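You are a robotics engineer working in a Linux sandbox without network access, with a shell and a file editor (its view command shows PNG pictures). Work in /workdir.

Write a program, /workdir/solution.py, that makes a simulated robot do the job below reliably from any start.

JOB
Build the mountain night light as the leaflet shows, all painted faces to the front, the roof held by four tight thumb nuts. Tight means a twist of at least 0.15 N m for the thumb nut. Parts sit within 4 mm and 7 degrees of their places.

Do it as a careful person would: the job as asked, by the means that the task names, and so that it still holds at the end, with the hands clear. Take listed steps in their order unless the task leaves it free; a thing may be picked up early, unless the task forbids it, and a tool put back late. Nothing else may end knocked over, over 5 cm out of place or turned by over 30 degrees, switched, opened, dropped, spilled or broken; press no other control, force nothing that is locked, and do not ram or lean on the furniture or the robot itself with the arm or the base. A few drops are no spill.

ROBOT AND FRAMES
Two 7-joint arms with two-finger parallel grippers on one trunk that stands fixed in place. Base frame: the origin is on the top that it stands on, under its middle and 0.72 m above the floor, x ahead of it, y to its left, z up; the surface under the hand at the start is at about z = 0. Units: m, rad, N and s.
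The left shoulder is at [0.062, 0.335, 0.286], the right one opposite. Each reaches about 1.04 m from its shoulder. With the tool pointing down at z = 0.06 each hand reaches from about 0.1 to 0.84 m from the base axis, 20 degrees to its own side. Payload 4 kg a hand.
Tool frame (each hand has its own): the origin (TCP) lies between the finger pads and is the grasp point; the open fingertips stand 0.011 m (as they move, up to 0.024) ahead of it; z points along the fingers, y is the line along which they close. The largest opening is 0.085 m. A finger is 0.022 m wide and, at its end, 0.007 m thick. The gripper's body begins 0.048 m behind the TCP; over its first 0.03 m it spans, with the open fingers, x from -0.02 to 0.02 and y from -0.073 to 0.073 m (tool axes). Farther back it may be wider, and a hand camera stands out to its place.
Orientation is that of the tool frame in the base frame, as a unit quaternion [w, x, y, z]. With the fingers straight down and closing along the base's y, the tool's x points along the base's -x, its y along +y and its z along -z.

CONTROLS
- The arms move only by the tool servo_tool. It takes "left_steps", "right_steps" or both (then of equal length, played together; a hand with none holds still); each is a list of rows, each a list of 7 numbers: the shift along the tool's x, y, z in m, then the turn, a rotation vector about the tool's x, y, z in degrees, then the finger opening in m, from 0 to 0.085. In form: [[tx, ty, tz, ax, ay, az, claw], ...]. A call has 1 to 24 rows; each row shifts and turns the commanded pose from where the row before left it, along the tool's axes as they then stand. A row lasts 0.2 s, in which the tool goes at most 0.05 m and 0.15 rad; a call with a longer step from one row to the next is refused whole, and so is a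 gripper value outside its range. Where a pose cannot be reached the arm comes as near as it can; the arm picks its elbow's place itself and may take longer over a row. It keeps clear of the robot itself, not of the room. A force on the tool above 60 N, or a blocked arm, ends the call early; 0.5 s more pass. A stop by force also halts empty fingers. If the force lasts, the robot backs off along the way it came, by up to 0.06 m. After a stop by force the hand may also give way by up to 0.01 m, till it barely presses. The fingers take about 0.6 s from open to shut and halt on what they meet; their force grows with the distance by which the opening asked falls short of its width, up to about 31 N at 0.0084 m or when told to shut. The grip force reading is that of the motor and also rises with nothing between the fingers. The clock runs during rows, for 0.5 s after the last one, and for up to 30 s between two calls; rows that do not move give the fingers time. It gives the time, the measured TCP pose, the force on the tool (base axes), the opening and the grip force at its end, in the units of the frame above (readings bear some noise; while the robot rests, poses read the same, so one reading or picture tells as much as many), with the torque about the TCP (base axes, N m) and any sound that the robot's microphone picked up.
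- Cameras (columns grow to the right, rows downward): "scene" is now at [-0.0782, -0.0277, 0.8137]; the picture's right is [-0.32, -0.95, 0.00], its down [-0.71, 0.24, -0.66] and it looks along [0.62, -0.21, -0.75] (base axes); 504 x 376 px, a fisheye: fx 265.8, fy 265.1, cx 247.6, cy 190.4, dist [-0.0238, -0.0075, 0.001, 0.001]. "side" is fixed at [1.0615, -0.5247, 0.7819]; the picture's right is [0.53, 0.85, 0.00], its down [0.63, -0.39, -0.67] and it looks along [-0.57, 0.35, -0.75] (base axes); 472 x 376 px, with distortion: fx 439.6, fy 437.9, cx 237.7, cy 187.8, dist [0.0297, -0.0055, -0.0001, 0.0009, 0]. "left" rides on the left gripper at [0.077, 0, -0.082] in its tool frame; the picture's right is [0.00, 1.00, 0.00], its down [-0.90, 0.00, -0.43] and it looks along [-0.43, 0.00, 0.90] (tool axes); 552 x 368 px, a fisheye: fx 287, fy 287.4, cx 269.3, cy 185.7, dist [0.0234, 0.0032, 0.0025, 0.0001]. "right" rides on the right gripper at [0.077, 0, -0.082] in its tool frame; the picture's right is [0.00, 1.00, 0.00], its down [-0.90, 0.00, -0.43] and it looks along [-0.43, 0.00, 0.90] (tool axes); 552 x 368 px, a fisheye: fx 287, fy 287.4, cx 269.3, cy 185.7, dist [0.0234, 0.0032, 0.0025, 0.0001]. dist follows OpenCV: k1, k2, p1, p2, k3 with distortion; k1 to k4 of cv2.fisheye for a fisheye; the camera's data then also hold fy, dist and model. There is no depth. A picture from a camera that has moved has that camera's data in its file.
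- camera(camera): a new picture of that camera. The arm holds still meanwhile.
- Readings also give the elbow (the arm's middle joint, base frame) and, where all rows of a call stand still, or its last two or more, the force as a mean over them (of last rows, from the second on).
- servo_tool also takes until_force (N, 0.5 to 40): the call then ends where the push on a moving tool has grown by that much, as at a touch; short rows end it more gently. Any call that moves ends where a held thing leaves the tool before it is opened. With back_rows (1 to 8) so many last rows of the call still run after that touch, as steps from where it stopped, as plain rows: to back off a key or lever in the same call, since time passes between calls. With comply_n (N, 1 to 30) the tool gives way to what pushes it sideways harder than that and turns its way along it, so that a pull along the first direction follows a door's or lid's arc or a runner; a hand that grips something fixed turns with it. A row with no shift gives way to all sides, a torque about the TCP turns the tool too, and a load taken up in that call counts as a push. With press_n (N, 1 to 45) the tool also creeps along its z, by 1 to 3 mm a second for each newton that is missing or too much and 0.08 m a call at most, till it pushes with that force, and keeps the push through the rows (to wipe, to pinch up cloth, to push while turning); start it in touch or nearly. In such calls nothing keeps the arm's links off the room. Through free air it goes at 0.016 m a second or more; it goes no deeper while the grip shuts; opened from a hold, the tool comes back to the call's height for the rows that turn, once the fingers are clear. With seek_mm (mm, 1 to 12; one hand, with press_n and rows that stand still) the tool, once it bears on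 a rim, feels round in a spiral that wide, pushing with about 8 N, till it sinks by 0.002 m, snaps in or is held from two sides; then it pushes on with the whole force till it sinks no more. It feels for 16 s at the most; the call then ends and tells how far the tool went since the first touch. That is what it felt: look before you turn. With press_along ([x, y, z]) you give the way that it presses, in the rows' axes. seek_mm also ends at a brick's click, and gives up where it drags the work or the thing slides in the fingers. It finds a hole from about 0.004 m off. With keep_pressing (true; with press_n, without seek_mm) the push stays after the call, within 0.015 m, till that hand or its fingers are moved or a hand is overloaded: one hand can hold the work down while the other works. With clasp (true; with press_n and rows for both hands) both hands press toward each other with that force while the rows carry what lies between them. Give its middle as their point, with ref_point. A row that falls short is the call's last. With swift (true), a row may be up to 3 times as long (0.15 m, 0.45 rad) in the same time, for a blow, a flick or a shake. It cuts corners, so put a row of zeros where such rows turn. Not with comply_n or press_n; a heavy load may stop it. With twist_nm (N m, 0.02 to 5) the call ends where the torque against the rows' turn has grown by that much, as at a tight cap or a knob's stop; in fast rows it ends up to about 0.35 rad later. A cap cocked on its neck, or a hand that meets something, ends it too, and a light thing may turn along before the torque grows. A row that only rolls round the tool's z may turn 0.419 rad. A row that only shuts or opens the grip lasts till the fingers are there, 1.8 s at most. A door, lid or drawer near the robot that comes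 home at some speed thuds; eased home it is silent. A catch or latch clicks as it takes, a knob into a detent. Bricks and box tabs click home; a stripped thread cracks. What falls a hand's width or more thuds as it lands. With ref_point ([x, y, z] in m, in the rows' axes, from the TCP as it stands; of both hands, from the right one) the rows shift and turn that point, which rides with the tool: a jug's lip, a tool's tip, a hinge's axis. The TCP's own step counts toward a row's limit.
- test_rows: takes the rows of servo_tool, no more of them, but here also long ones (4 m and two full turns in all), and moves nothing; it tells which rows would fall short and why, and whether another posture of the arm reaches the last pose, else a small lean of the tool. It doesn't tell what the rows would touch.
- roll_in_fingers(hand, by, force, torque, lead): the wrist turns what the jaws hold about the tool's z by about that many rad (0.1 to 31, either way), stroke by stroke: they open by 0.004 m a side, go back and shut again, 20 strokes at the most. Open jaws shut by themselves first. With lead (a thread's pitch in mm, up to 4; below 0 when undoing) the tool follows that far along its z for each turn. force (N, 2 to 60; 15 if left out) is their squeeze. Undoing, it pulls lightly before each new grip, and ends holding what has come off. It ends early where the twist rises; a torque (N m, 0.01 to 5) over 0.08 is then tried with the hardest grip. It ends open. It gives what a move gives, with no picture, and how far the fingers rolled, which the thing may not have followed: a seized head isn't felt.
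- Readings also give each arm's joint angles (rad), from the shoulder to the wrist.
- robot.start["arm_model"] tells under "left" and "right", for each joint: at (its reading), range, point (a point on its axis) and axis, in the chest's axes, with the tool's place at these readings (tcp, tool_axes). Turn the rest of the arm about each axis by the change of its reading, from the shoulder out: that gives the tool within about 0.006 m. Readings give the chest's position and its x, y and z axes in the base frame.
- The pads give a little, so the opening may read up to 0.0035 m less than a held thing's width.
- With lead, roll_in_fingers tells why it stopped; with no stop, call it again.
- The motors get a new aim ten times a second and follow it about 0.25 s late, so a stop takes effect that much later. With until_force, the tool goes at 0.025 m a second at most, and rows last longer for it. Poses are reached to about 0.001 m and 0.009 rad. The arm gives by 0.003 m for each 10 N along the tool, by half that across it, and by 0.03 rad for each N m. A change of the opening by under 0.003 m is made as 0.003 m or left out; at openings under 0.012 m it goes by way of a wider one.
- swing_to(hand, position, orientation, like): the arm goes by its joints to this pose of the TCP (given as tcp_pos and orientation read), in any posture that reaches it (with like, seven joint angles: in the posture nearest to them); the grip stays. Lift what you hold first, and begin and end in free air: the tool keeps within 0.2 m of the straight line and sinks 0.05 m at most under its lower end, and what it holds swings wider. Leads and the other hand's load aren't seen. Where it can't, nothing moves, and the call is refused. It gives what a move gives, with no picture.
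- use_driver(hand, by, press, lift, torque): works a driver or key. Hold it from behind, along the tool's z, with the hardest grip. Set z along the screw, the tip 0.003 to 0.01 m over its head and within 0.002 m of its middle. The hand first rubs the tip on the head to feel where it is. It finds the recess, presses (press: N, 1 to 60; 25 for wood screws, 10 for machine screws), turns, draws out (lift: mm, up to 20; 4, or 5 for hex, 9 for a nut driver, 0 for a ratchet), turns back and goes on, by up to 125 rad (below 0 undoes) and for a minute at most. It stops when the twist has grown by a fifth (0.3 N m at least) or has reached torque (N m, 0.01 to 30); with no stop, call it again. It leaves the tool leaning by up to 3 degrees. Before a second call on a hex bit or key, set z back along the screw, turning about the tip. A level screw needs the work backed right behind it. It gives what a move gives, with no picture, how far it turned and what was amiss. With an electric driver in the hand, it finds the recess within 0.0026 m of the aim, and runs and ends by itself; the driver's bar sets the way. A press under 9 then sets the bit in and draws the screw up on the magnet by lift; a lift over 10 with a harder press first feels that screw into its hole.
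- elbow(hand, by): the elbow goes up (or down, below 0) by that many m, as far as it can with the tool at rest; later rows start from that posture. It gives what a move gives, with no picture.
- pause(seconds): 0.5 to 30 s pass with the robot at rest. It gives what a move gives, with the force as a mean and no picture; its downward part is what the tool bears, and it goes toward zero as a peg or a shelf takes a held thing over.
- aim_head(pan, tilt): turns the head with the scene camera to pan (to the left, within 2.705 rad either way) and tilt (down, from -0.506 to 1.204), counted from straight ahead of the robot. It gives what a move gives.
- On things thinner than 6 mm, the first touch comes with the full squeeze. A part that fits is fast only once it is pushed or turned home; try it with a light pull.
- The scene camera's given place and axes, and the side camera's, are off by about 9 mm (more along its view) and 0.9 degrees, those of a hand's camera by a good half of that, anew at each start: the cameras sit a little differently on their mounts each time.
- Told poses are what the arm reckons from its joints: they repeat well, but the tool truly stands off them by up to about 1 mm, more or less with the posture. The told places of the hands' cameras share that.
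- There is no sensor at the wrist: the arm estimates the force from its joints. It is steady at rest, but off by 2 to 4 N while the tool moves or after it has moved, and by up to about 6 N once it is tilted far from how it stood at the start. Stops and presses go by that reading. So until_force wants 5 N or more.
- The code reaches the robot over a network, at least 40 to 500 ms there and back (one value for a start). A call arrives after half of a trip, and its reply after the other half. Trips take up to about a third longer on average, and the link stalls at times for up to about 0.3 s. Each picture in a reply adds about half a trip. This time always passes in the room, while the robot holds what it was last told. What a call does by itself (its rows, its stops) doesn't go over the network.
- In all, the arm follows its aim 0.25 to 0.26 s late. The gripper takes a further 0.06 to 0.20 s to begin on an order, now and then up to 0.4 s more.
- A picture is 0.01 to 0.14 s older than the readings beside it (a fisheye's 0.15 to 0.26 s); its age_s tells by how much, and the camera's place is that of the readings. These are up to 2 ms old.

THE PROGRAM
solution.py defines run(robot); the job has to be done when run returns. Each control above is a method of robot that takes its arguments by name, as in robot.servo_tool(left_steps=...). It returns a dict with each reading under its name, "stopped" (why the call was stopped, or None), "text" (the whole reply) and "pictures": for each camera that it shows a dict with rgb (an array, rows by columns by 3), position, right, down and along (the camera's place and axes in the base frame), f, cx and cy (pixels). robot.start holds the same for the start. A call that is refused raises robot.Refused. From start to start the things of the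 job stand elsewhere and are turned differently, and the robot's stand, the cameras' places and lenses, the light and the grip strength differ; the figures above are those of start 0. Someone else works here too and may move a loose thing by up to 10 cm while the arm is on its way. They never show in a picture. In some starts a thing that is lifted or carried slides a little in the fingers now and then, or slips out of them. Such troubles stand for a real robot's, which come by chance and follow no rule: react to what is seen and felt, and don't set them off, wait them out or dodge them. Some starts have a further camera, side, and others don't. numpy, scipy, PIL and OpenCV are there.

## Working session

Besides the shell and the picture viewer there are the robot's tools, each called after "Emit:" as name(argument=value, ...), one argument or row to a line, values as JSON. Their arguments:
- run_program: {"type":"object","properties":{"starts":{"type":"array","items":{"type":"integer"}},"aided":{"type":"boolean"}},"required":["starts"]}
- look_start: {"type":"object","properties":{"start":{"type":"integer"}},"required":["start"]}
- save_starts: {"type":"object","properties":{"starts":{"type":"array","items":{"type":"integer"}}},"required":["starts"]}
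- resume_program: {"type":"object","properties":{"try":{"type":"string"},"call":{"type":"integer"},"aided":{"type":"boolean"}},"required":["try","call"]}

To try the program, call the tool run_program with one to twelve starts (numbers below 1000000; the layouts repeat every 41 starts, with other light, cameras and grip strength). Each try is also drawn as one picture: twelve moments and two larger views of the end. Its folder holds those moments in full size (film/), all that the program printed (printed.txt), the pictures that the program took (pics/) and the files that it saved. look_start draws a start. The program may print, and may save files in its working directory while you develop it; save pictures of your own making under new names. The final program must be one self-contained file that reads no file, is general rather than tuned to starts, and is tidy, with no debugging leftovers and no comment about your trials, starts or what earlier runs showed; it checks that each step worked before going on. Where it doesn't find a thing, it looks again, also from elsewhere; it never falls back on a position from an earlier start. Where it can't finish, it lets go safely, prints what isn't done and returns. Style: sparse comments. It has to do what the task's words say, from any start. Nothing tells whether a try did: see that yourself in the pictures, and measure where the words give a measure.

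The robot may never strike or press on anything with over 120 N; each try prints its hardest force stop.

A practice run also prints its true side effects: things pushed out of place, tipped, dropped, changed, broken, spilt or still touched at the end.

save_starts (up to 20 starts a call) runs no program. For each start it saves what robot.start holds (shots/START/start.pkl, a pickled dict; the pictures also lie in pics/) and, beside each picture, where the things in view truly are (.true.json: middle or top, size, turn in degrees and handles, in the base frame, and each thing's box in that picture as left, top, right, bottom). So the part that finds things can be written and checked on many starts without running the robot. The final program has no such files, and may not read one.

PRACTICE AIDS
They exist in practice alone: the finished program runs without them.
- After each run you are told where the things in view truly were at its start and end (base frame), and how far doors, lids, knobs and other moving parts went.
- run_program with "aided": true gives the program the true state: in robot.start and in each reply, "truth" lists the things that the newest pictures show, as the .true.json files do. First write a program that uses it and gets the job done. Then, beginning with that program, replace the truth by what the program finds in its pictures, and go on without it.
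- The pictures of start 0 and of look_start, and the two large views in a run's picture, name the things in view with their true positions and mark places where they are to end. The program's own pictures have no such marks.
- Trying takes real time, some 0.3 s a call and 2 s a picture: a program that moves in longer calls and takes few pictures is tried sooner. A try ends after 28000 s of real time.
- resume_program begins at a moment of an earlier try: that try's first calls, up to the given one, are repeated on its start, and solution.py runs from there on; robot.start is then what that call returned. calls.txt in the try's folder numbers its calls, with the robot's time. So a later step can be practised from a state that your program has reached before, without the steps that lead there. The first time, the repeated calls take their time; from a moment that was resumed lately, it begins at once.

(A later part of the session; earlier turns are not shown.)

```bash
cd /workdir; cat src/38_hands.py
```

```text
PECKS = [(0, 0), (0, 0), (-0.6, 0), (0.6, 0), (0, 0.6), (0, -0.6), (-0.6, 0.6), (0.6, -0.6), (-0.6, -0.6), (0.6, 0.6),
         (-1.3, 0), (1.3, 0), (0, 1.2), (0, -1.2)]
HEADROOM = 24.0
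FAINT, PLAIN = 0.27, 0.55


def leaning(tool):
    return np.degrees(np.arccos(np.clip(-tool.R[2, 2], -1, 1)))


class Handler(Scene):
    """Takes parts, sets them in and gets back those that fall."""

    def __init__(self, robot):
        super().__init__(robot)
        self.source = None
        self.awkward = False
        self.mishaps = []

    def use(self, arm):
        if arm is self.idle:
            self.arm.park()
            self.arm, self.idle = self.idle, self.arm
            arm.travel(arm.within_reach((self.base.pose * DOWN).at_height(0.36)), 360)

    def effort(self, arm, hold, *poses, avoid=()):
        """How hard it is for an arm to reach a part's poses with some grip and keep clear of what is built."""
        tools, posts = [pose * hold for pose in poses], self.base.pose(self.posts)
        twist = max(abs(arm.turn_to(tool)[1]) for tool in tools)
        room = min(gap(tool, posts).min() for tool in tools)
        crowded = sum((abs(tools[0].inv()(other.p)[:2]) < [27 * MM, 45 * MM]).all() for other in avoid)
        return (max(map(arm.strain, tools)) + 3 * max(0.0, 6 - room) + 100 * (room < 1) + 30 * bool(crowded)
                + max(0.0, twist - 160) / 10)

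    def choose(self, holds, *poses, avoid=()):
        efforts = [self.effort(self.arm, hold, *poses, avoid=avoid) for hold in holds]
        log("  chose", show(holds[np.argmin(efforts)]), min(efforts))
        if min(efforts) > 60:
            raise Trouble("the hand cannot get at it")
        return holds[np.argmin(efforts)]

    def take(self, part, source, hold, seen=None):
        """Grips a part that stands, or leans as it was `seen` to, and lifts it free."""
        arm, start = self.arm, (seen or source) * hold
        clear = part.height + TIP - hold.p[2] / MM + 10
        part.trail.append(source.p)
        arm.claw = (part.width + (16 if seen else 10)) * MM
        arm.travel(start.raised(clear + 8))
        arm.raise_elbow()
        arm.move(start.raised(clear))
        if all(arm.feel(source * hold, force, step=5) for force in (9, 12)):
            raise Trouble("the fingers met something")
        arm.grasp(part.width)
        x, _, z = hold.R.T @ ((source.inv() * arm.pose).p - hold.p) / MM
        tilt = rotvec(hold.R.T @ source.R.T @ arm.pose.R)[1]
        arm.part, arm.hold, self.source = part, hold * place(x, 0, z, pitch=np.degrees(tilt)), source
        arm.move(arm.aim.raised(24), step=8)
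        self.dev_taken()

    def let_go(self):
        arm = self.arm
        arm.jaws(min(arm.width + 8, 85))
        arm.move(arm.aim.raised(max(arm.part.height + TIP - arm.hold.p[2] / MM, 10) + 10), step=10)

    def put_down(self, pose):
        arm, tool = self.arm, pose * self.arm.hold
        arm.travel(tool.raised(HEADROOM), self.carrying_height())
        for force in (5, 7):
            if not arm.feel(tool.raised(-12), force) or self.height_over(tool) < 1.5:
                break
        self.let_go()

    def height_over(self, pose):
        return (self.arm.pose.p[2] - pose.p[2]) / MM

    def carrying_height(self):
        return BASE_TOP + ROD_TOP + HEADROOM + max(self.arm.part.hang + self.arm.hold.p[2] / MM, TIP)

    def bring(self, seat, rim):
        """Carries the held part over its seat on the base and gives the tool's pose with the part home."""
        arm, height = self.arm, self.carrying_height()

        def home():
            return self.base.pose * seat * arm.hold

        def look():
            arm.travel(home().at_height(height * MM), height)
            return arm.look()

        if arm.part not in (self.roof, self.nut):
            self.watch_base(look)
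        arm.travel(home().at_height(height * MM), height)
        if rim + BASE_TOP + seat.p[2] / MM < ROD_TOP:
            arm.move(home().raised(rim + HEADROOM), step=20)
            self.refit(self.base, arm.look(), 0.8)
        return home()

    def lower(self, home, rim, rest):
        """Feels the held part past a rim, down to `rest` mm over its seat, and tells whether it got there."""
        arm, threads = self.arm, self.arm.part is self.pillar
        for count, (x, y) in enumerate(PECKS if self.mishaps or not arm.part.symmetry else PECKS[:6]):
            goal = Pose(home.p + self.base.pose.R @ [x * MM, y * MM, 0], home.R)
            arm.move(goal.at_height(arm.aim.p[2]))
            for force in (5, 8, 10):
                arm.feel(goal.raised(rest - 5), force)
                height = self.height_over(home)
                log("  entry", (x, y), force, (arm.pose.p - home.p) / MM @ self.base.pose.R, arm.force)
                if height < rest + 1.7:
                    return threads or height > rest - 2.5
                if abs(height - rim) < 1.5:
                    break
                arm.move(goal.raised(height + 1))
            arm.move(goal.raised(max(height, rim) + 3), step=4)
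            if height > rim + 2 and not threads or count and height < rim - 3 and arm.part in self.sheets:
                break
        return False

    def insert(self, seat, rim, rest=0.0):
        """Sets the held part in, or else makes sure again of how it sits in the fingers."""
        part = self.arm.part
        if self.lower(self.bring(seat, rim), rim, rest):
            return
        if part in self.sheets:
            self.inspect()
        else:
            self.stand_aside()
        raise Trouble("it does not go in")

    def aside(self, part):
        """A part's pose on the mat behind the base."""
        return self.base.pose * place(0, 118, part.top - BASE_TOP)

    def stand_aside(self):
        part = self.arm.part
        part.pose = self.aside(part) if part.outline else self.source
        self.put_down(part.pose)

    def inspect(self):
        """Shows the held sheet to the other hand's camera, to learn how it now sits in the fingers."""
        arm, eye = self.arm, self.idle
        spot = place(*self.base.pose.p[:2] / MM, self.carrying_height(), eye.rest.yaw)
        shown = min(((spot * place(yaw=side) * arm.hold).at_height(spot.p[2]) for side in (90, -90)),
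                    key=lambda pose: abs(arm.turn_to(pose)[0]) + 100 * max(0.0, abs(arm.turn_to(pose)[1]) - 165))
        arm.travel(arm.within_reach(shown), shown.p[2] / MM)
        eye.claw = 85 * MM
        eye.travel(spot * place(220, 0, 90, pitch=40) * DOWN * SIGHT, 400)
        shots, tools = [], []
        for shift in ((0, 0, 0), (0, 30, 60), (0, -30, 40)):
            arm.move(arm.within_reach(Pose(shown.p + spot.R @ shift * MM, shown.R)))
            shots.append(eye.look())
            arm.read(eye.reply)
            tools.append(arm.pose)
        eye.park()
        self.dev_save(shots, tools)
        arm.hold = fit_in_hand(arm.part, arm.hold, shots, tools)

    def recover(self, part, seats=()):
        """Seeks a part that has gone astray and takes it the right way up."""
        places = [self.base.pose(np.array(spot) * MM) for spot in ((0, -90, 0), (-220, 0, 0), (0, 110, 0), (220, -40, 0))]
        searched, finds = [], []
        for point in part.trail[::-1] + places:
            if any(np.hypot(*(point - other)[:2]) < 70 * MM for other in searched):
                continue
            searched.append(point)
            search = self.survey(part, self.arm.look_closely(point), point)
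            self.dev_save(search.shots, kind="drop", point=point)
            score, pose, clutter = self.find_fallen(search, point)
            for seat in seats:
                standing, seen = search.standing(seat)
                log("  standing", standing, show(seat.inv() * seen))
                if standing > max(0.85 * score, 0.24):
                    return self.take(part, seat, self.choose(part.holds, seat, seats[-1]), seen)
            finds.append((score, pose, search.relief, clutter))
            if score > (FAINT if len(searched) == 1 and len(self.mishaps) % 4 else PLAIN):
                break
        score, *find = max(finds, key=lambda find: find[0])
        if score < FAINT:
            raise Missing(f"the {part.name} is not in sight")
        self.pick_up(part, *find, seats[-1] if seats else self.aside(part))

    def pinch(self, tool, width, margin):
        """Closes the fingers on something whose place is only roughly known, with their tips on what it lies on."""
        arm, opening = self.arm, min(width + margin, 85)
        growth = tip_at(width) - tip_at(opening)
        arm.claw = opening * MM
        arm.travel(arm.within_reach(tool * place(z=-70)))
        arm.raise_elbow()
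        try:
            arm.move(tool * place(z=-35), step=20)
            for force in (6, 9):
                if not arm.feel(tool * place(z=growth + 2), force, step=2):
                    break
            depth = tool.inv()(arm.pose.p)[2] / MM - growth
            log("  pinch", depth, arm.force)
            if depth < -4:
                raise Trouble("the fingers met something")
            arm.move(tool * place(z=depth - 0.3))
            arm.grasp(width, 4)
        except Trouble:
            arm.move(arm.within_reach(arm.aim * place(z=-70)), step=10)
            raise

    def plan_pinch(self, part, pose, relief, clutter, seat):
        """The arm, the grip and its width for a fallen part, and where to pass it on if that grip does not serve."""
        near, far, options = relief.widened(2), relief.widened(7), []
        for hold, width in [(hold, part.width) for hold in part.holds] + part.pinches:
            tool, direct = pose * hold, hold in part.holds
            if leaning(tool) > 62:
                continue
            points = tool(np.vstack([hand_points(width), hand_points(width + 10)]))
            if near.under(points).min() > -3:
                cost = (leaning(tool) / 2 + 20 * (far.under(points).min() < -3) + 30 * (not direct)
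                        + (gap(tool, clutter, hand(width + 10)) < 2).sum() / 2)
                options += [(cost + 3 * arm.strain(tool) + 5 * (direct == (arm is self.idle)), arm, hold, width)
                            for arm in (self.arm, self.idle) if arm.strain(tool) < 10]
        for _, arm, hold, width in sorted(options, key=lambda option: option[0]):
            direct = hold in part.holds and self.effort(arm, hold, seat) < 30
            meeting = None if direct else self.meeting(arm, part, hold, width, seat)
            if direct or meeting:
                log("  pick up", len(options), _, arm.side, direct, show(hold), width, show(pose * hold))
                return arm, hold, width, meeting
        return None

    def pick_up(self, part, pose, *setting):
        part.trail.append(pose(np.mean(part.box, 0) * MM))
        plan = self.plan_pinch(part, pose, *setting)
        if not plan:
            self.shove(part, pose, *setting)
            raise Trouble("the hand cannot get at it")
        arm, hold, width, meeting = plan
        self.use(arm)
        self.pinch(pose * hold, width, 10)
        arm.part, arm.hold, self.source, self.awkward = part, hold, pose, bool(meeting)
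        arm.move(arm.aim * place(z=-15), arm.within_reach(arm.aim.raised(70)), step=8)
        if meeting:
            self.hand_over(*meeting)

    def shove(self, part, pose, relief, *setting):
        """Pushes a fallen part with the shut fingers to the nearest place where they have room to take it."""
        body, near = (pose * FACE)(part.outline[0].points), relief.widened(3)
        for length, yaw in product((20, 35, 55, 75, 100, 125), range(0, 360, 15)):
            line = place(*body.mean(0) / MM, self.base.pose.yaw + yaw)
            behind, way = line.inv()(body)[:, 0].min() / MM, line.R[:, 0] * length * MM
            shifts = np.linspace(0 * way, way, 9)[:, None]
            if relief.under(body + shifts).min() < min(relief.under(body).min(), 0) - 2:
                continue
            for arm, turn, lean in product((self.arm, self.idle), (90, -90), (0, 25, -25)):
                start = line * grip(behind - 12, -1, lean, turn)
                end = Pose(way) * start
                if (arm.strain(start) + arm.strain(end) < 5 and near.under(start(hand_points(0)) + shifts).min() > -4
                        and self.plan_pinch(part, Pose(0.9 * way) * pose, relief, *setting)):
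                    log("  shove", arm.side, length, yaw, turn, lean)
                    self.use(arm)
                    arm.claw = 0.0
                    arm.travel(start * place(z=-40))
                    arm.feel(start, 7, step=2)
                    arm.move(arm.aim.raised(1.5))
                    arm.feel(end.at_height(arm.aim.p[2]), 9, step=4)
                    part.trail.append(body.mean(0) + arm.pose.p - start.p)
                    return arm.move(arm.aim * place(z=-40), step=10)

    def meeting(self, giver, part, pinch, width, seat):
        """A pose in the air and a proper grip with which the other hand can take a pinched part."""
        taker = self.arm if giver is self.idle else self.idle
        points, options = pinch(hand_points(width + 6)), []
        for hold in part.holds:
            give, take = pinch.R[:, 2], hold.R[:, 2]
            R = frames(taker.shoulder - giver.shoulder, (0, 0, -1)) @ frames(give - take, give + take + hold.R[:, 1] / 20).T
            pose = Pose((0.45, 0, 0.38) - R @ (pinch.p + hold.p) / 2, R)
            room, effort = gap(hold, points, hand(part.width + 16)).min(), self.effort(taker, hold, seat)
            if give @ take < 0.4 and room > 2.5 and effort < 40:
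                options.append((effort - 3 * min(room, 8), pose, hold))
        return min(options, key=lambda option: option[0])[1:] if options else None

    def hand_over(self, pose, hold):
        giver, taker, part = self.arm, self.idle, self.arm.part
        offer = pose * giver.hold
        giver.travel(place(*offer.p[:2] / MM, 320, offer.yaw) * DOWN, 300)
        giver.raise_elbow()
        giver.move(offer)
        giver.raise_elbow()
        self.arm, self.idle = taker, giver
        try:
            self.pinch(pose * hold * place(z=-2), part.width, 16)
        except Trouble:
            self.arm, self.idle = giver, taker
            raise
        taker.part, taker.hold, self.awkward = part, hold, False
        giver.jaws(min(giver.width + 6, 85))
        giver.move(giver.aim * place(z=-20), step=5)
        giver.move(giver.aim * place(z=-90))
        giver.park()
```

```bash
cd /workdir; cat src/40_job.py src/90_run.py
```

```text
STROKE = 240.0
LIGHTLY, FIRMLY = 11, 36


class Builder(Handler):
    """The leaflet's steps."""

    def __init__(self, robot):
        super().__init__(robot)
        self.worker = None

    def prepare(self):
        self.idle.park()
        self.find_base()
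        for arm in (self.arm, self.idle):
            if not arm.mount:
                self.use(arm)
                self.place_camera()
        corners = [self.base.pose * place(x, y) * grip() for x in (-260, 300) for y in (-130, 110)]
        self.worker = min((self.arm, self.idle), key=lambda arm: sum(map(arm.strain, corners)))
        self.use(self.worker)
        shots = self.look_round(0)
        for thing in self.loose:
            self.search(thing, shots)
        self.arm.raise_elbow()

    def fill(self, key, seat, part):
        self.base.load[key] = seat, part
        self.base.model = base_model(self.base.load)

    def shortfall(self, slot):
        """How far over its seat a sheet that is gripped too low has to be let go."""
        tools = [(slot * self.arm.hold).raised(lift) for lift in range(8)]
        return sum(tool(hand_points(SHEET))[:, 2].min() < 0 or gap(tool, self.posts).min() < 0.5 for tool in tools)

    def set_sheet(self, sheet):
        rack, slot = sheet.rack, sheet.slot
        if "screen" in sheet.name:
            slot = min((slot, slot * place(yaw=180)), key=lambda s: abs(self.arm.turn_to(self.base.pose * s * DOWN)[1]))
        if not self.arm.holding:
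            self.locate(rack, place(45, np.clip(sheet.stall.p[1] / MM, -70, 70)))
            seats = rack.pose * sheet.stall, self.base.pose * slot
            if self.mishaps:
                self.recover(sheet, seats)
                self.inspect()
            else:
                self.take(sheet, seats[0], self.choose(sheet.holds, *seats))
        short = self.shortfall(slot)
        self.insert(slot, TAB, short)
        self.let_go()
        if short:
            seat = self.base.pose * slot
            self.take(sheet, seat, self.choose(sheet.holds, seat))
            self.inspect()
            return self.set_sheet(sheet)
        del rack.load[sheet.name]
        self.fill(sheet.name, slot, sheet)

    def locate_upright(self, part, *view):
        """Finds the bar or a pillar, and first stands it up if it lies."""
        try:
            self.locate(part, *view, turns=1 + len(self.mishaps) // 3)
        except Missing:
            self.recover(part)
            self.stand_aside()
            self.use(self.worker)
            self.locate(part, *view, turns=1)

    def bar_is_home(self, seat):
        home = self.base.pose * seat
        fit = Fit([self.arm.look_at(home * place(40), 250)], self.bar.model, home, (1, 1, 5, 0, 5, 0.5))
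        log("  bar", show(home.inv() * fit.pose), fit.share)
        return fit.share > 0.6 and apart(home, fit.pose)[0] < 4

    def tip_bar_in(self):
        """Strokes the top of the bar forward, which frees it if it is wedged in the pocket's mouth."""
        arm = self.arm
        over, near, past, low = (self.base.pose * place(0, y, z, roll=-6) for y, z in ((53, 45), (53, 28), (44, 19), (44, 10)))
        hold = self.choose([grip(yaw=90), grip(yaw=-90)], near)
        arm.claw = 0.0
        arm.travel(over * hold)
        for pose in (near, past, low):
            arm.feel(pose * hold, 8)
            log("  tip", show(self.base.pose.inv() * arm.pose * hold.inv()), arm.force)
        arm.move(over * hold, step=10)

    def set_bar(self):
        """The bar goes in leaning back, clear of the mountain, and rights itself when it is let go."""
        bar, arm = self.bar, self.arm
        x, y, _, _ = SLOTS[bar.name]
        slot, seat = place(x, y - 7.4, -0.5, roll=-16) * place(0, 7.5, bar.hang), place(x, y, bar.hang - TAB)
        if not arm.holding:
            self.locate_upright(bar, place(20))
            self.take(bar, bar.pose, self.choose(bar.holds[:2], bar.pose, self.base.pose * slot))
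        self.insert(slot, 4.4, 0.3)
        arm.move(Pose(self.base.pose.R @ [0, 0.8 * MM, 0]) * arm.aim)
        arm.jaws(arm.width + 4)
        arm.move(arm.aim * place(z=-16), step=3)
        arm.move(arm.aim * place(z=-70), step=20)
        for _ in range(3):
            if self.bar_is_home(seat):
                return self.fill(bar.name, seat, bar)
            self.tip_bar_in()
        raise Trouble("it did not drop into its pocket")

    def set_pillar(self, rod):
        pillar, arm, seat = self.pillar, self.arm, place(*rod, PILLAR_TOP)
        if not arm.holding:
            self.locate_upright(pillar, Pose(), 190)
            poses = pillar.pose, pillar.pose.raised(30), self.base.pose * seat.raised(35)
            self.take(pillar, pillar.pose, self.choose(pillar.holds, *poses))
        self.insert(seat, ROD_TOP, ROD_TOP - 6)
        low = (self.base.pose * seat * arm.hold).raised(23)
        if all(arm.feel(arm.aim.at_height(low.p[2]), force, step=5) for force in (8, 12)) and self.height_over(low) > 8:
            self.stand_aside()
            raise Trouble("it does not slide down its rod")
        self.let_go()
        pillar.pose = None
        self.fill(rod, seat, pillar)

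    def set_roof(self):
        roof, arm, seat = self.roof, self.arm, place(z=ROOF_TOP)
        if not arm.holding:
            self.watch_base(lambda: arm.look_at(self.base.pose * place(60), 290))
            self.locate(roof, place(60))
            poses = roof.pose, roof.pose.raised(150), self.base.pose * seat.raised(20)
            self.take(roof, roof.pose, self.choose(roof.holds, *poses))
        self.insert(seat, ROD_TOP - PILLAR_TOP)
        self.let_go()
        self.base.model, self.base.load = roof_model(ROOF_TOP), {}
        walls = [(x, y, ROOF_TOP - z) for x in range(-90, 91, 10) for y in range(-70, 71, 10) for z in (0, 30, 60)]
        self.posts = np.vstack([self.posts, np.array(walls) * MM])

    def rod_seat(self, rod):
        """The pose of a nut that is screwed down, with the heading at which the wrist begins a stroke."""
        seat = place(*rod, NUT_TOP)
        return seat * place(yaw=self.arm.slack(self.base.pose * seat) + STROKE / 2)

    def watch_roof(self):
        self.watch_base(lambda: self.arm.look_at(self.base.pose * place(40), 400))

    def set_nut(self, rod):
        nut, arm = self.nut, self.arm
        if not arm.holding:
            self.watch_roof()
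            self.locate(nut)
            self.take(nut, nut.pose, self.choose(nut.holds, nut.pose, nut.pose.raised(30), avoid=nut.spots))
            heading = place(yaw=arm.hold.yaw)
            self.source, arm.hold = self.source * heading, heading.inv() * arm.hold
        self.insert(self.rod_seat(rod), ROD_TOP - ROOF_TOP, 6.2)
        self.let_go()
        nut.pose = None
        self.base.load[rod] = place(*rod, NUT_TOP), nut

    def stroke(self, top):
        """Spins a nut with the shut fingertips pressed on it, and tells how far over `top` it then stands."""
        arm = self.arm
        arm.send(arm.rows_to(top.at_height(arm.aim.p[2])) + arm.rows_still(0, 3) + arm.rows_round(STROKE), press_n=LIGHTLY)
        height, astray = self.height_over(top), np.hypot(*(arm.pose.p - top.p)[:2]) / MM
        log("  stroke", (arm.pose.p - top.p) / MM, arm.force, arm.twist)
        arm.ease_off(top, LIGHTLY, -STROKE)
        if not -3 < height < 9 or astray > 8:
            raise Trouble("the fingers missed the nut")
        return height

    def screw_down(self, rod):
        if self.mishaps:
            self.watch_roof()
        top, heights = self.base.pose * self.rod_seat(rod) * grip(), [np.inf] * 2
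        self.arm.claw = 0.0
        self.arm.travel(top.raised(12), top.p[2] / MM + 12)
        for _ in range(18):
            heights.append(self.stroke(top))
            if heights[-1] < 1.5 and heights[-3] - heights[-1] < 0.7:
                return
        raise Trouble("the nut does not run down its rod")

    def share_nut(self, rod):
        """The arm that tightens a nut, its pose on the base, and the pose in which the other holds the roof down."""
        base, nut, options = self.base.pose, place(*rod, NUT_TOP), []
        for (arm, helper), y, yaw in product(permutations((self.arm, self.idle)), (-25, 25), range(0, 360, 15)):
            press = place(-62 * np.sign(rod[0]), y, ROOF_TOP) * grip(0, 4, 30, yaw)
            wrist, other = (base * nut * grip())(WRIST), (base * press)(WRIST)
            between = cdist(np.linspace(arm.shoulder, wrist)[:, :2], np.linspace(helper.shoulder, other)[:, :2]).min()
            cost = (max(np.linalg.norm(wrist - arm.shoulder), 0.65) / MM + 5 * helper.strain((base * press).raised(40))
                    + abs(helper.turn_to(base * press)[1]) / 10 - min(between / MM, 230) / 2)
            for heading in (25, 70, -20, -65):
                top = nut * grip(yaw=arm.slack(base * nut) + heading)
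                room = min(gap(top * place(yaw=turn), press(hand_points(0)[::3])).min() for turn in (0, 25, 50))
                options.append((cost - 2 * min(room, 40), arm, top, press))
        return min(options, key=lambda option: option[0])[1:]

    def twist(self, top, presses=(0,) * 10):
        """Small turns, any press kept on the nut's middle; gives the mean torque, as read and as the wrist lags."""
        arm, torques, unloaded = self.arm, [], self.arm.force
        for press in presses:
            shift = 0.5 * (top.p - arm.pose.p) + 0.3 * MM * (arm.force - unloaded)
            goal = Pose(shift * [1, 1, 0] * bool(press)) * arm.aim * place(yaw=5)
            arm.send(arm.rows_to(goal, turn=2), **({"press_n": press} if press else {}))
            torques.append((arm.twist, wrap(arm.pose.yaw - arm.aim.yaw) / 1.5))
        log("  twist", presses[-1], (arm.pose.p - top.p) / MM, arm.force, arm.squeeze, np.mean(torques[1:], 0), np.max(torques, 0))
        return np.mean(torques[1:])

    def tighten(self, rod):
        """Turns a nut with the hardest grip till the pads slip over its ribs, while the other hand holds the work.

        The torque peaks at each rib, by half above its mean. A weak grip is helped out with a firm press from above.
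        """
        if self.mishaps:
            self.screw_down(rod)
        arm, top, press = self.share_nut(rod)
        self.use(arm)
        self.watch_roof()
        helper, top, press = self.idle, self.base.pose * top, self.base.pose * press
        arm.claw, helper.claw = 32 * MM, 0.0
        arm.travel(top.raised(8))
        arm.raise_elbow()
        away = helper.within_reach(press * place(z=-120))
        helper.travel(away, 330)
        helper.move(press.raised(8))
        helper.send(helper.rows_still(0, 10), press_n=LIGHTLY, press_along=(-press.R[2]).tolist(), keep_pressing=True)
        log("  held", helper.side, (helper.pose.p - press.p) / MM, helper.force)
        arm.move(top.raised(-9), step=4)
        free = self.twist(top)
        arm.move(top.raised(-9))
        arm.jaws(0)
        torque, weak = self.twist(top) - free, arm.squeeze < 36
        log("  tight?", torque, arm.width)
        arm.jaws(32)
        arm.move(top.raised(4))
        for opening in DEV.get("open", [0]) if weak and not self.mishaps else ():
            arm.move(top.raised(4))
            arm.jaws(opening)
            self.twist(top, [LIGHTLY, 2 * LIGHTLY] + [FIRMLY] * 6)
            log("  opening", opening, arm.width)
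            arm.ease_off(top, FIRMLY)
        helper.ease_off(press, LIGHTLY)
        helper.move(away)
        helper.park()
        if torque < 0.05:
            raise Trouble("the nut does not come tight")

    def steps(self):
        sheets = [(sheet.name, self.set_sheet, sheet) for sheet in self.sheets]
        yield "survey", self.prepare
        yield from sheets[:7]
        yield "light bar", self.set_bar
        yield from sheets[7:]
        for number, rod in enumerate(RODS, 1):
            yield f"pillar {number}", self.set_pillar, rod
        yield "roof", self.set_roof
        for number, rod in enumerate(RODS, 1):
            yield f"nut {number}", self.set_nut, rod
            yield f"screwing down nut {number}", self.screw_down, rod
        for number, rod in enumerate(RODS, 1):
            yield f"tightening nut {number}", self.tighten, rod

    def clear_idle(self):
        """Parks the idle arm, after the other if that is in its way."""
        try:
            self.idle.park()
        except Trouble:
            self.arm.park()
            self.idle.park()

    def back_off(self):
        """Draws both hands out of the work."""
        with suppress(Trouble):
            if not self.arm.holding and self.arm.width > self.arm.claw / MM + 2:
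                self.arm.jaws(self.arm.width + 8)
            self.clear_idle()
        with suppress(Trouble):
            if self.awkward and self.arm.holding:
                self.put_down(self.source)
            self.awkward = False
            self.arm.move(self.arm.within_reach(self.arm.aim.raised(30)), step=10)
        self.arm.raise_elbow()

    def attempt(self, step, *details):
        """Does a step, and goes at it again after a mishap."""
        self.mishaps = []
        while True:
            try:
                if not self.arm.holding:
                    if self.arm.reversed:
                        self.arm.park()
                    self.use(self.worker)
                return step(*details)
            except Trouble as trouble:
                log("TROUBLE", trouble)
                self.mishaps.append(str(trouble))
                self.back_off()
                if len(self.mishaps) > (2 if isinstance(trouble, Missing) else 7):
                    raise

    def finish(self):
        """Puts down what is still held and takes both hands clear."""
        with suppress(Trouble):
            if self.arm.holding:
                self.put_down(self.source)
        for clear in (self.clear_idle, self.arm.park):
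            with suppress(Trouble):
                clear()


def run(robot):
    builder = Builder(robot)
    steps = list(builder.steps())
    try:
        while steps:
            builder.attempt(*steps[0][1:])
            steps.pop(0)
    except (Trouble, robot.Refused) as trouble:
        print(f"Stopped at the {steps[0][0]}: {trouble}. Not done: {', '.join(step[0] for step in steps)}.")
    builder.finish()
```

```bash
cd /workdir; cat src/30_kit.py src/35_scene.py
```

```text
# The kit, in millimetres. Each thing's frame has x along its length, y to the back and z up.
MAT_TOP, RACK_TOP, BASE_TOP = 8.0, 20.0, 34.0
TAB, SHEET = 12.0, 4.0
PILLAR_TOP, ROOF_TOP, ROD_TOP, NUT_TOP = 100.0, 105.0, 116.0, 119.0
RODS = [(-78, 58), (78, 58), (-78, -58), (78, -58)]
SLOTS = {"title plate": (0, -60, 50, 3.6), "pine": (-42, -39, 11, 3.6), "tent": (0, -39, 16, 3.6),
         "cabin": (40, -39, 20, 3.6), "forest": (0, -18, 62, 3.6), "hill": (0, 2, 74, 3.6),
         "mountain": (0, 22, 86, 3.6), "light bar": (0, 40.5, 90.5, 15.4), "sky": (0, 59, 98, 3.6),
         "left screen": (-78, 0, 3.6, 56), "right screen": (78, 0, 3.6, 56)}
WOOD, WHITE, MAT, LED = (-0.15, -0.3), (0.0, 0.0), (0.1, 0.03), (-0.15, -0.7)


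def bar_model(y=0.0, z=0.0):
    lights = [circle(BLUE, x, y, z, 6, dark=True, count=10) for x in (-34, -17, 0, 17, 34)]
    return [rectangle(BLUE, 0, y, z, 89.5, 15, margin=2.5), *lights]


def base_model(filled=()):
    slots = [rectangle(LIGHT, x, y, 0, a, b, dark=True) for name, (x, y, a, b) in SLOTS.items() if name not in filled]
    bar = bar_model(SLOTS["light bar"][1], 14.1) if "light bar" in filled else []
    return [*slots, *bar, rectangle(WARM, 0, 0, 0, 180, 140, spacing=3.0, margin=4.0)]


def roof_model(z=0.0):
    return [rectangle(WARM, 0, 0, z, 180, 140, spacing=3.0, margin=4.0),
            rectangle(LIGHT, 0, 0, z + 22, 70, 14, margin=3.0)]


def grip(x=0.0, z=0.0, lean=0.0, yaw=0.0):
    """The tool's pose on a part, with the fingertips at x, z. A positive lean raises the camera."""
    return place(x, 0, z, yaw, -lean) * DOWN * place(z=-TIP)


def grips(x, z, leans=LEANS, yaws=(0, 180)):
    return [grip(x, z, lean, yaw) for yaw in yaws for lean in leans]


def side_grips(spans, depth, sides=(0, 180)):
    """Grips for a part that lies, with their widths. A span is its middle's x and z, its width and its slant."""
    return [(place(x, 0, z, side) * FACE * place(0, 0, depth / 2 - abs(lean) / 7, slant + turn, lean)
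             * place(z=-tip_at(width)), width)
            for (x, z, width, slant), side, turn, lean in product(spans, sides, (0, 180), (0, 16, -16, 30, -30))]


class Thing:
    """Something that is found by the edges on its top. It looks the same after a turn of `symmetry` degrees."""

    def __init__(self, name, size, model, symmetry=180, floor=MAT_TOP, height=0.0):
        length, depth, self.hang = size
        self.name, self.model, self.symmetry, self.top, self.height = name, model, symmetry, floor + self.hang, height
        self.box = (-length / 2, -depth / 2, -self.hang), (length / 2, depth / 2, height)
        self.pose, self.spots, self.load = None, [], {}

    def blockers(self, pose):
        return [Box(pose * seat, *part.box) for seat, part in self.load.values()]


class Part(Thing):
    """Something that is carried by one of its `holds`, on which the jaws read `width`.

    Once it has fallen, it is sought along its `trail` by its `outline` and `tints`, and taken by one of its `pinches`.
    """

    def __init__(self, name, size, model, width, holds, outline=(), tints=(WOOD, WOOD), pinches=(), **more):
        super().__init__(name, size, model, **more)
        self.width, self.holds, self.outline, self.tints, self.pinches = width, holds, outline, tints, list(pinches)
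        self.rim, self.trail = width if self.symmetry else 0.0, []


class Sheet(Part):
    """A part with a tab. Its frame lies in the middle of its shoulder."""

    def __init__(self, name, rack, stall, paint, skyline, holds, spans, windows=()):
        x, y, length, width = SLOTS[name]
        self.rack, self.stall, self.slot = rack, place(*stall), place(x, y, yaw=0 if length > width else 90)
        (half, height), tab = np.max(skyline, 0), max(length, width) / 2
        foot = [(half, 0), (tab, 0), (tab, -11.2), (-tab, -11.2), (-tab, 0), (-half, 0)]
        outline = [lines(ANY, corners + corners[:1]) for corners in (skyline + foot, *windows)]
        pinches = side_grips(spans, SHEET)
        for point, inward in zip(outline[0].points[3::7] / MM, outline[0].up[3::7]):
            lean = np.degrees(np.arctan2(inward[0], -inward[1]))
            pinches += [(grip(*(point + 11 * inward)[:2], lean + more) * place(yaw=turn), SHEET)
                        for more in (0, 30, -30) for turn in (0, 180)]
        super().__init__(name, (2 * half, 2 * SHEET, TAB), (), SHEET, holds, outline, (WOOD, paint), pinches,
                         height=height)
        rack.load[name] = self.stall, self


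class Kit:
    def __init__(self):
        holes = [circle(WARM, x, y, 0, 7.2, dark=True, count=12) for x, y in RODS]
        self.base = Thing("base", (180, 140, 26), base_model(), 360)
        self.racks = panels, figures = (
            Thing("panel rack", (130.5, 256, 12), [rectangle(WARM, 0, 0, 0, 130.5, 256, spacing=3.0, margin=3.0)]),
            Thing("figure rack", (164, 28, 12), [rectangle(WARM, 0, 0, 0, 164, 28, margin=2.0)]))
        self.bar = Part(
            "light bar", (90, 15, 26), bar_model(), 15, grips(8, -9, (8, 12), (0,)) + [grip(-8, -9, 8, 180)],
            [rectangle(ANY, 0, -13, 0, 90, 26)], (WHITE, WHITE),
            side_grips([(x, -13, 26, 0) for x in (-30, 30, -38, 38)], 6)
            + [(place(z=-26) * DOWN * hold, 15) for x in (-28, 28) for hold in grips(x, -11, (30, -30, 10, -10))])
        self.pillar = Part(
            "pillar", (16, 16, 100), [circle(LIGHT, 0, 0, 0, 7.0, dark=True, count=16), circle(WARM, 0, 0, 0, 16)],
            16, grips(0, -18, yaws=(0,)), [rectangle(ANY, 0, -50, 0, 17, 100)],
            pinches=side_grips([(0, z, 16, 90) for z in (-60, -72, -85, -45)], 12, range(0, 360, 20)), symmetry=0)
        self.roof = Part("roof", (180, 140, 5), roof_model() + holes, 14, grips(0, 5, yaws=(0,)),
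                         floor=RACK_TOP, height=22)
        self.nut = Part(
            "nut", (24, 24, 14), [circle(WARM, 0, 0, 0, 6.8, dark=True, count=16), circle(WARM, 0, 0, 0, 22.4, count=32)],
            22.7, [grip(0, abs(lean) / 8 - 11.5, lean, yaw) for lean in LEANS for yaw in (0, 30, -30, 60, -60, 90, -90)],
            symmetry=0)
        screen = (WOOD, [(-45, 98), (45, 98)], grips(0, 72),
                  [(x, z, 10.5, 90) for x in (-13, 13, -39.5, 39.5) for z in (45, 32)],
                  [[(x - 8, 16), (x + 8, 16), (x + 8, 75), (x - 8, 75)] for x in (-26, 0, 26)])
        self.sheets = [
            Sheet("title plate", panels, (0, -113), WHITE, [(-50, 16), (50, 16)],
                  [grip(side * x, z, lean, yaw) for side, yaw in ((1, 0), (-1, 180))
                   for x, z, lean in ((18, 5.5, 13), (26, 6, 16), (32, 6, 18), (38, 6.5, 22))],
                  [(-13, 2, 27.5, 0), (13, 2, 27.5, 0), (-39, 8, 16, 0), (39, 8, 16, 0)]),
            Sheet("pine", figures, (-60, 0), (0.33, -0.72), [(-9, 10), (0, 42), (9, 10)],
                  grips(0, 18, (-4, 4, -6, 6)), [(0, -1, 18, 90), (0, -13, 11, 90)]),
            Sheet("tent", figures, (-2, 0), (-0.42, -0.56), [(-14, 4), (0, 30), (14, 4)],
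                  grips(0, 14, (4, -4)), [(0, -3, 28, 90), (0, -13, 16, 90)]),
            Sheet("cabin", figures, (58, 0), (-0.9, -0.22), [(-12, 19), (0, 31), (12, 19)],
                  grips(0, 16, (6, -6, 8, -8)), [(0, -1, 24, 90), (0, -13, 20, 90)]),
            Sheet("forest", panels, (0, -76), (0.3, -0.27),
                  [(-64, 16), (-62, 16), (-51, 46), (-41, 16), (-31, 38), (-23, 16), (41, 16), (50, 42), (59, 16),
                   (64, 16)],
                  grips(-21, 6, (0, 4, -4)) + [grip(-22 - lean / 5, 7 + lean / 10, lean, 180) for lean in range(8, 25, 4)],
                  [(18, 2, 27.5, 0), (26, 2, 27.5, 0)]),
            Sheet("hill", panels, (0, -39), (0.45, -0.05), [(-64, 24), (-42, 38), (-16, 30), (30, 56), (64, 30)],
                  grips(15, 30), [(-19, 11.5, 46, 0), (-50, 19, 38, 0)]),
            Sheet("mountain", panels, (0, -2), (-0.2, 0.5), [(-64, 45), (-26, 80), (4, 53), (25, 63), (64, 35)],
                  grips(-24, 58), [(8, 24, 71, 0), (25, 26, 74, 0)]),
            Sheet("sky", panels, (0, 35), (0.15, 0.07), [(-64, 98), (64, 98)], grips(0, 72), []),
            Sheet("left screen", panels, (0, 74), *screen),
            Sheet("right screen", panels, (0, 113), *screen)]
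        self.loose = [*self.racks, self.bar, self.pillar, self.roof, self.nut]


PALM = (((-20, -44, -80), (20, 44, -14)), ((-14, -67, -95), (14, 67, -45)), ((-38, -40, -250), (38, 40, -90)),
        ((37, -19, -135), (97, 19, -80)), ((-56, -25, -135), (-37, 25, -80)))
FINGER = [lines(LIGHT, [(-7, 34), (-7, 5), (7, 5), (7, 34)], 7.0, 1.0),
          lines(ANY, [(-10.8, 34), (-10.8, 2), (-8, -1), (8, -1), (10.8, 2), (10.8, 34)], 5.0, 1.0),
          circle(LIGHT, 0, 23, 13, 2.8, dark=True, count=10)]


def hand(opening):
    """The hand as boxes in the tool's frame."""
    boxes, tip = list(PALM), tip_at(opening)
    for side in (1, -1):
        for breadth, thickness, back in ((11, 6.5, 0), (11, 13, 7), (14, 31, 37)):
            low, high = sorted((side * opening / 2, side * (opening / 2 + thickness)))
            boxes.append(((-breadth, low, tip - 60), (breadth, high, tip - back)))
    return boxes


@cache
def hand_points(opening):
    return surface(hand(opening), 7)


def gap(pose, points, boxes=PALM):
    """The distances in millimetres from some points to the nearest of some boxes."""
    points = pose.inv()(points) / MM
    return np.min([np.linalg.norm(points - np.clip(points, low, high), axis=1) for low, high in boxes], 0)


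def post(x, y, top, radius):
    """Points on an upright cylinder."""
    return np.array([(x + radius * np.cos(a), y + radius * np.sin(a), z)
                     for a in np.arange(8) * np.pi / 4 for z in np.arange(top, 20, -8.0)]) * MM


class Scene(Kit):
    """Where the kit's things are, as the camera of the arm at work sees them."""

    def __init__(self, robot):
        super().__init__()
        self.arm, self.idle = Arm(robot, "right"), Arm(robot, "left")
        self.posts = np.vstack([post(*rod, ROD_TOP, 3) for rod in RODS])

    def find_base(self):
        for x, y, yaw in ((480, -100, 0), (420, -250, 0), (420, 20, 30), (340, -100, 0), (600, -120, 0)):
            spot = place(x, y, BASE_TOP, yaw)
            shot = self.arm.look_at(spot, 400, (15, 20, 25))
            for _, guess in candidates([shot], self.base.model, spot, 220, np.arange(0, 360, 3.0)):
                fit = Fit([shot], self.base.model, guess, (4, 4, 6, 1, 1, 3))
                if fit.share > 0.7 and fit.expected.sum() > 400:
                    self.base.pose = place(*fit.pose.p[:2] / MM, BASE_TOP, fit.pose.yaw)
                    return
        raise Trouble("the base is not in sight")

    def place_camera(self):
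        middle = self.base.pose.yaw + self.arm.slack(self.base.pose)
        shots, guesses = [], []
        for yaw, lean, swing, height in ((0, 0, -14, 290), (-90, 10, -10, 250), (-45, -12, -30, 250),
                                         (45, 20, 10, 250), (90, 10, -10, 250)):
            spot = place(*self.base.pose.p / MM, middle + yaw)
            shot = self.arm.look_at(spot * place(-height * np.tan(np.radians(swing))), height, (lean,))
            for _, guess in candidates([shot], self.base.model, self.base.pose, 130, np.arange(-45, 46, 3.0), 1):
                fit = Fit([shot], self.base.model, guess, (4, 4, 6, 1, 1, 3))
                if fit.share > 0.6:
                    shots.append(shot)
                    guesses.append(fit.pose)
        if len(shots) < 4:
            raise Trouble("the base was seen too seldom to place the camera")
        mount, pose, error = calibrate(shots, self.base.model, guesses, BASE_TOP)
        log("calibrated", self.arm.side, len(shots), error, show(mount), show(pose))
        if error > 0.25:
            raise Trouble("the pictures of the base disagree")
        self.arm.mount, self.base.pose = mount, pose

    def look_round(self, turn):
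        """Pictures of the whole mat, from other places at each turn."""
        x, y = ((0, -20), (-40, -120), (40, 60))[turn]
        return [self.arm.look_at(self.base.pose * place(along + x, y), 330, (15, 20, 25))
                for along in (-210, -30, 130, 270)]

    def search(self, thing, shots, levels=(0.0,)):
        """Notes the places where some pictures seem to show a thing, the likeliest first."""
        yaws = np.arange(-thing.symmetry / 2, thing.symmetry / 2, 3.0) if thing.symmetry else [0.0]
        thing.spots = []
        for level in levels:
            around, found = self.base.pose.at_height((thing.top + level) * MM), []
            for _, guess in candidates(shots, thing.model, around, 450, yaws, 3 if thing.symmetry else 10):
                fit = Fit(shots, thing.model, guess, (3, 3, 0, 0, 0, 3 * bool(thing.symmetry)), thing.blockers(guess))
                x, y, _ = (self.base.pose.inv() * fit.pose).p / MM
                log("  search", thing.name, _, show(self.base.pose.inv() * fit.pose), fit.share, fit.good, fit.expected)
                if fit.shows(0.55) and (abs(x) > 95 or abs(y) > 75):
                    alike = not thing.symmetry and fit.share > 0.87
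                    found.append(((-1, np.hypot(x, y)) if alike else (-fit.share, 0), fit.pose))
            thing.spots += [pose for _, pose in sorted(found, key=lambda entry: entry[0])]

    def refit(self, thing, shot, share=0.6):
        """Corrects a thing's pose by a picture and tells whether the thing is there."""
        blockers = thing.blockers(thing.pose)
        fit = Fit([shot], thing.model, thing.pose, (2, 2, 0.3, 0, 0, 1.0 * bool(thing.symmetry)), blockers)
        log("  refit", thing.name, show(thing.pose.inv() * fit.pose)[:4], fit.share, fit.expected.sum())
        if fit.share < share or fit.expected.sum() < 30:
            return False
        shift, turn = apart(thing.pose, fit.pose)
        if thing is self.base and shift < 1.0 and turn < 0.5:
            fit = Fit([shot], thing.model, thing.pose, (0.12, 0.12, 0.1, 0, 0, 0.03), blockers, (2.5, 1.8))
        thing.pose = fit.pose.at_height(thing.pose.p[2])
        return bool(thing.symmetry) or fit.shows(share)

    def locate(self, thing, over=Pose(), height=270, turns=3):
        """Finds a thing with a look from straight above, and looks round for it if it is not where expected."""
        for turn in range(turns + 1):
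            while thing.pose or thing.spots:
                thing.pose = thing.pose or thing.spots.pop(0)
                if self.refit(thing, self.arm.look_at(thing.pose * over, height)):
                    return
                thing.pose = None
            if turn < turns:
                self.search(thing, self.look_round(turn), (0, -8, 12, -12) if turn else (0,))
        raise Missing(f"the {thing.name} is not in sight")

    def find_base_again(self):
        base = self.base
        shot = self.arm.look_at(base.pose * place(30, 30), 420)
        guesses = [pose for _, pose in candidates([shot], base.model, base.pose, 130, np.arange(-45, 46, 3.0), 5)]
        fit = max((Fit([shot], base.model, guess, (3, 3, 0, 0, 0, 2), base.blockers(guess))
                   for guess in (base.pose, *guesses)), key=lambda fit: fit.good.sum() * fit.shows(0.6))
        log("  again", show(base.pose.inv() * fit.pose), fit.share, fit.good, fit.expected)
        if not fit.shows(0.6):
            raise Missing("the base is not in sight")
        base.pose = fit.pose

    def watch_base(self, look):
        """Corrects the base's pose by the picture that `look` takes of it, wherever it now stands."""
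        if not self.refit(self.base, look()):
            self.find_base_again()
            if not self.refit(self.base, look(), 0.5):
                raise Trouble("the base is not clearly seen")

    def survey(self, part, shots, centre):
        """A search for one part among all else that is known to stand round a place."""
        relief, walls = Relief(centre, 300), [self.base.pose(self.posts)]
        rims = [relief.add_floor(shots, MAT, MAT_TOP)]
        relief.add_points(walls[0])
        for thing in (self.base, *self.loose):
            low, (x, y, _) = thing.box
            for pose in [*filter(None, [thing.pose]), *thing.spots][:1 if thing.symmetry else 4]:
                relief.add_box(Box(pose, low, (x, y, 0)))
                if thing.symmetry:
                    rims += [pose(np.c_[[x, x, -x, -x], [y, -y, -y, y], [z] * 4] * MM) for z in (0, -thing.hang)]
                for seat, other in thing.load.values():
                    if other is not part or part is self.pillar:
                        relief.add_box(Box(pose * seat, *other.box))
                        walls.append((pose * seat)(surface([other.box], 2)))
        return Search(shots, part, relief, rims, np.vstack(walls))

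    def find_fallen(self, search, centre):
        """The score and the pose of a part that lies anyhow near a place, and the edges that are left unexplained."""
        part, shots, props = search.part, search.shots, search.props
        cloud = edge_cloud(shots, centre, 150)
        cloud = cloud[props.under(cloud) > 1.8]
        guesses = [search.tumbles(Pose(centre, self.base.pose.R), 30000)]
        if len(cloud) > 10:
            guesses.append(search.guesses(cloud, np.exp(-np.hypot(*(cloud - centre).T[:2]) / 0.04), 40000))
        score, pose = search.best(*map(np.concatenate, zip(*guesses)))
        if part is self.bar:
            lights = np.array([edges.points.mean(0) for edges in part.model[1:]])
            pose = max((pose, pose * place(z=-part.hang) * DOWN), key=lambda pose: -0.1 * pose.R[2, 2]
                       + np.mean([likeness(shot.colours(pose(lights)), LED) for shot in shots]))
        log("  fallen", score, show(self.base.pose.inv() * pose), len(cloud))
        return score, pose, cloud[(gap(pose, cloud, [part.box]) > 5) & (props.under(cloud) > 5)]
```

```bash
cd /workdir; cat src/dev.py; grep -l test_rows runs/*/calls.txt | head; grep -h test_rows runs/*/calls.txt | cut -c1-300 | head -5; grep -rh -i "fall short\|falls short" runs/*/printed.txt runs/*/log.txt runs/*/trace.txt 2>/dev/null | cut -c1-600 | head -12
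```

```text
# ---- development hooks ----
import pickle, json, time, os, traceback
np.set_printoptions(suppress=True, precision=2, linewidth=170)
def show(p): return np.r_[p.p*1000,Rotation.from_matrix(p.R).as_euler('ZYX',degrees=True)].round(2)
SPY=None
LOGF=None
def log(*a):
    global LOGF
    LOGF=LOGF or open('log.txt','w')
    print(f"[{SPY.n} {SPY.t:.0f}s]" if SPY else "", *[round(float(v),2) if isinstance(v,(float,np.floating)) else v for v in a], file=LOGF, flush=True)
class Spy:
    def __init__(s,robot,n=0):
        s.truths=[]; s.r=robot; s.side='right'; s.n=n; s.t=robot.start['t']; s.start=robot.start; s.Refused=robot.Refused; s.trace=open('trace.txt','w')
    def __getattr__(s,name):
        f=getattr(s.r,name)
        def call(**k):
            r=f(**k); s.n+=1; s.t=r.get('t',s.t)
            if name=='roll_in_fingers': s.last_stop=r.get('stopped')
            o={a:(len(b) if a.endswith('steps') else b) for a,b in k.items()}
            side='left' if 'left_steps' in k or k.get('hand')=='left' else 'right' if 'right_steps' in k or k.get('hand')=='right' else getattr(s,'side','right')
            s.side=side
            notes=[l for l in r['text'].split('\n') if not l.startswith(('left_','right_','chest','head pan','t:'))]
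            print(s.n,s.t,name,o,*[r.get(side+'_'+q) for q in ('tcp_pos','wrist_force','torque','gripper_width','grasp_force','joint angles')],r.get('stopped'),notes if name!='camera' else '',file=s.trace,flush=True)
            if name=='camera': s.truths.append(r.get('truth'))
            if s.t>DEV.get('cap',2300): raise RuntimeError('dev time cap')
            if r.get('truth') and name=='camera': print('    truth',[(t['name'],t['centre'],t['yaw'],t['tilt']) for t in r['truth']],file=s.trace,flush=True)
            return r
        return call
PK=lambda p: p and (p.p,p.R)
UP=lambda p: p and Pose(*p)
def all_things(b): return {t.name:t for t in (b.base,*b.loose,*b.sheets)}
def state_of(b):
    return dict(things={k:(PK(t.pose),[PK(p) for p in t.spots],{q:(PK(s),o.name) for q,(s,o) in t.load.items()}) for k,t in all_things(b).items()},roofed=len(b.posts)>600,posts=b.posts,
        arms=[dict(side=a.side,mount=PK(a.mount),aim=PK(a.aim),claw=a.claw,holding=a.holding,hold=PK(a.hold),part=a.part and a.part.name) for a in (b.arm,b.idle)],
        worker=b.worker and b.worker.side,source=PK(b.source),mishaps=b.mishaps,n=SPY and SPY.n)
def dump_state(b,name): pickle.dump(state_of(b),open(f'state_{name.replace(" ","_")}.pkl','wb'))
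def set_state(b,d):
    T=all_things(b)
    for k,(p,spots,load) in d['things'].items(): T[k].pose,T[k].spots,T[k].load=UP(p),[UP(x) for x in spots],{q:(UP(s),T[o]) for q,(s,o) in load.items()}
    b.base.model=roof_model(ROOF_TOP) if d['roofed'] else base_model(b.base.load); b.posts=d['posts']; b.source=UP(d['source']); b.mishaps=d['mishaps']
    if b.arm.side!=d['arms'][0]['side']: b.arm,b.idle=b.idle,b.arm
    for a,x in zip((b.arm,b.idle),d['arms']):
        a.mount,a.aim,a.hold,a.claw,a.holding,a.part=UP(x['mount']),UP(x['aim']),UP(x['hold']),x['claw'],x['holding'],T.get(x['part'])
        if a.side==d['worker']: b.worker=a
    return d['n']
def load_state(b,path): return set_state(b,pickle.load(open(path,'rb')))
STEP=None
def dev_save(b,shots,tools=None,kind='insp',**more):
    pack=lambda s,t: dict(rgb=s.rgb.astype(np.uint8),told=PK(s.told),eye=PK(s.eye),tool=PK(s.tool),focal=s.focal,centre=s.centre,dist=s.dist,opening=s.opening,carrier=PK(t))
    pickle.dump(dict(step=STEP,shots=[pack(s,t) for s,t in zip(shots,tools or [None]*99)],truth=SPY.truths[-len(shots):],state=state_of(b),**more),open(f'{kind}_{SPY.n:04d}.pkl','wb'))
def dev_taken(b):
    if DEV.get('inspect') and b.arm.part in b.sheets: b.inspect()
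    if STEP in DEV.get('drop',()) and not b.mishaps:
        drop_now(b,np.random.default_rng(int(b.arm.pose.p[0]*1e6))); raise Trouble('dropped on purpose')
def drop_now(b,rng):
    arm=b.arm; off=b.source.R@[rng.uniform(-4,4),rng.choice([-1,1])*rng.uniform(3,7),0]*MM
    arm.move(Pose(off)*arm.aim); rows=arm.rows_to(arm.within_reach(arm.aim.raised(150)),30); k=rng.integers(0,2)
    for r in rows[k:]: r[6]=(b.arm.part.width+6)*MM
    arm.claw=rows[-1][6]; arm.holding=None; arm.send(rows); arm.heed(); log('dropped at row',k)
def bar_probe(b):
    seat=place(0,40.5,14); b.bar_is_home(seat); b.tip_bar_in(); b.bar_is_home(seat)
_back=Builder.back_off
def back_off(b): _back(b); dump_state(b,f'{STEP}+{len(b.mishaps)}'); log('== ',f'{STEP}+{len(b.mishaps)}')
Builder.back_off=back_off
Builder.dev_save=dev_save; Builder.dev_taken=dev_taken
def run(robot):
    global SPY,STEP
    t0=time.time(); cfg=DEV; cfg.update(cfg.get('per',{}).get(os.getcwd().split('start')[-1],{}))
    SPY=Spy(robot); b=Builder(SPY); skip=cfg.get('from')
    if skip: SPY.n=load_state(b,f"/workdir/runs/{cfg['run']}/state_{skip.replace(' ','_')}.pkl")
    kept=b.mishaps if skip and '+' in skip else []; skip=skip and skip.split('+')[0]
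    def again(step,*a):
        b.mishaps+=kept; kept.clear(); return step(*a)
    try:
        SPY.side=b.arm.side; STEP=skip
        if cfg.get('alone'): return globals()[cfg['alone']](b)
        for name,*step in b.steps():
            if skip and name!=skip: continue
            skip=None; STEP=name
            if cfg.get('only') and name!=cfg.get('until') and not name.startswith(tuple(cfg['only'])): continue
            if name==cfg.get('until'): dump_state(b,name); log('STOP before',name); break
            dump_state(b,name); log('==',name)
            if name in cfg.get('swap',{}): step=[lambda: globals()[cfg['swap'][name]](b)]
            try: b.attempt(again,*step)
            except Trouble as e:
                if not cfg.get('drop'): raise
                log('FAILED',e); print('FAILED',end=' ')
                with suppress(Trouble):
                    if b.arm.holding: b.put_down(b.source)
                for r in b.racks: r.load.pop(name,None)
            if b.mishaps: print(name,len(b.mishaps),'mishaps;',end=' ')
        else: print('ALL DONE'); b.finish()
    except Trouble as e: log('GAVE UP',e); print('GAVE UP',STEP,e); b.finish()
    except Exception: log(traceback.format_exc()); print(STEP,traceback.format_exc()[-200:])
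    log('real',time.time()-t0)
runs/004_start0/calls.txt
runs/008_start10/calls.txt
runs/008_start19/calls.txt
runs/009_start10/calls.txt
runs/010_start10/calls.txt
runs/011_start10/calls.txt
runs/012_start10/calls.txt
108 111.8 s test_rows
37 65.8 s test_rows
39 67.0 s test_rows
41 68.1 s test_rows
37 73.2 s test_rows
{'stopped': None, 'text': 'right hand would fall short: row 1 (row 1: joint 4 at its end (1 is at the shoulder); short by 0.354 m and 0.0 rad; no clear posture reaches the last pose from here)', 'right hand would fall short': 'row 1 (row 1: joint 4 at its end (1 is at the shoulder); short by 0.354 m and 0.0 rad; no clear posture reaches the last pose from here)', 'pictures': {}}
[37 73s] test -18 14 225.83 right hand would fall short: row 5 (row 5: joint 4 at its end (1 is at the shoulder); short by 0.011 m and 0.0 rad; no clear posture reaches the last pose from here; it does with the tool turned by [-0.262, 0.0, 0.07] rad about the base axes) ['stopped', 'text', 'truth', 'pictures']
37 72.8 test_rows {'right_steps': 5} None None None None None None None ['right hand would fall short: row 5 (row 5: joint 4 at its end (1 is at the shoulder); short by 0.011 m and 0.0 rad; no clear posture reaches the last pose from here; it does with the tool turned by [-0.262, 0.0, 0.07] rad about the base axes)']
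```

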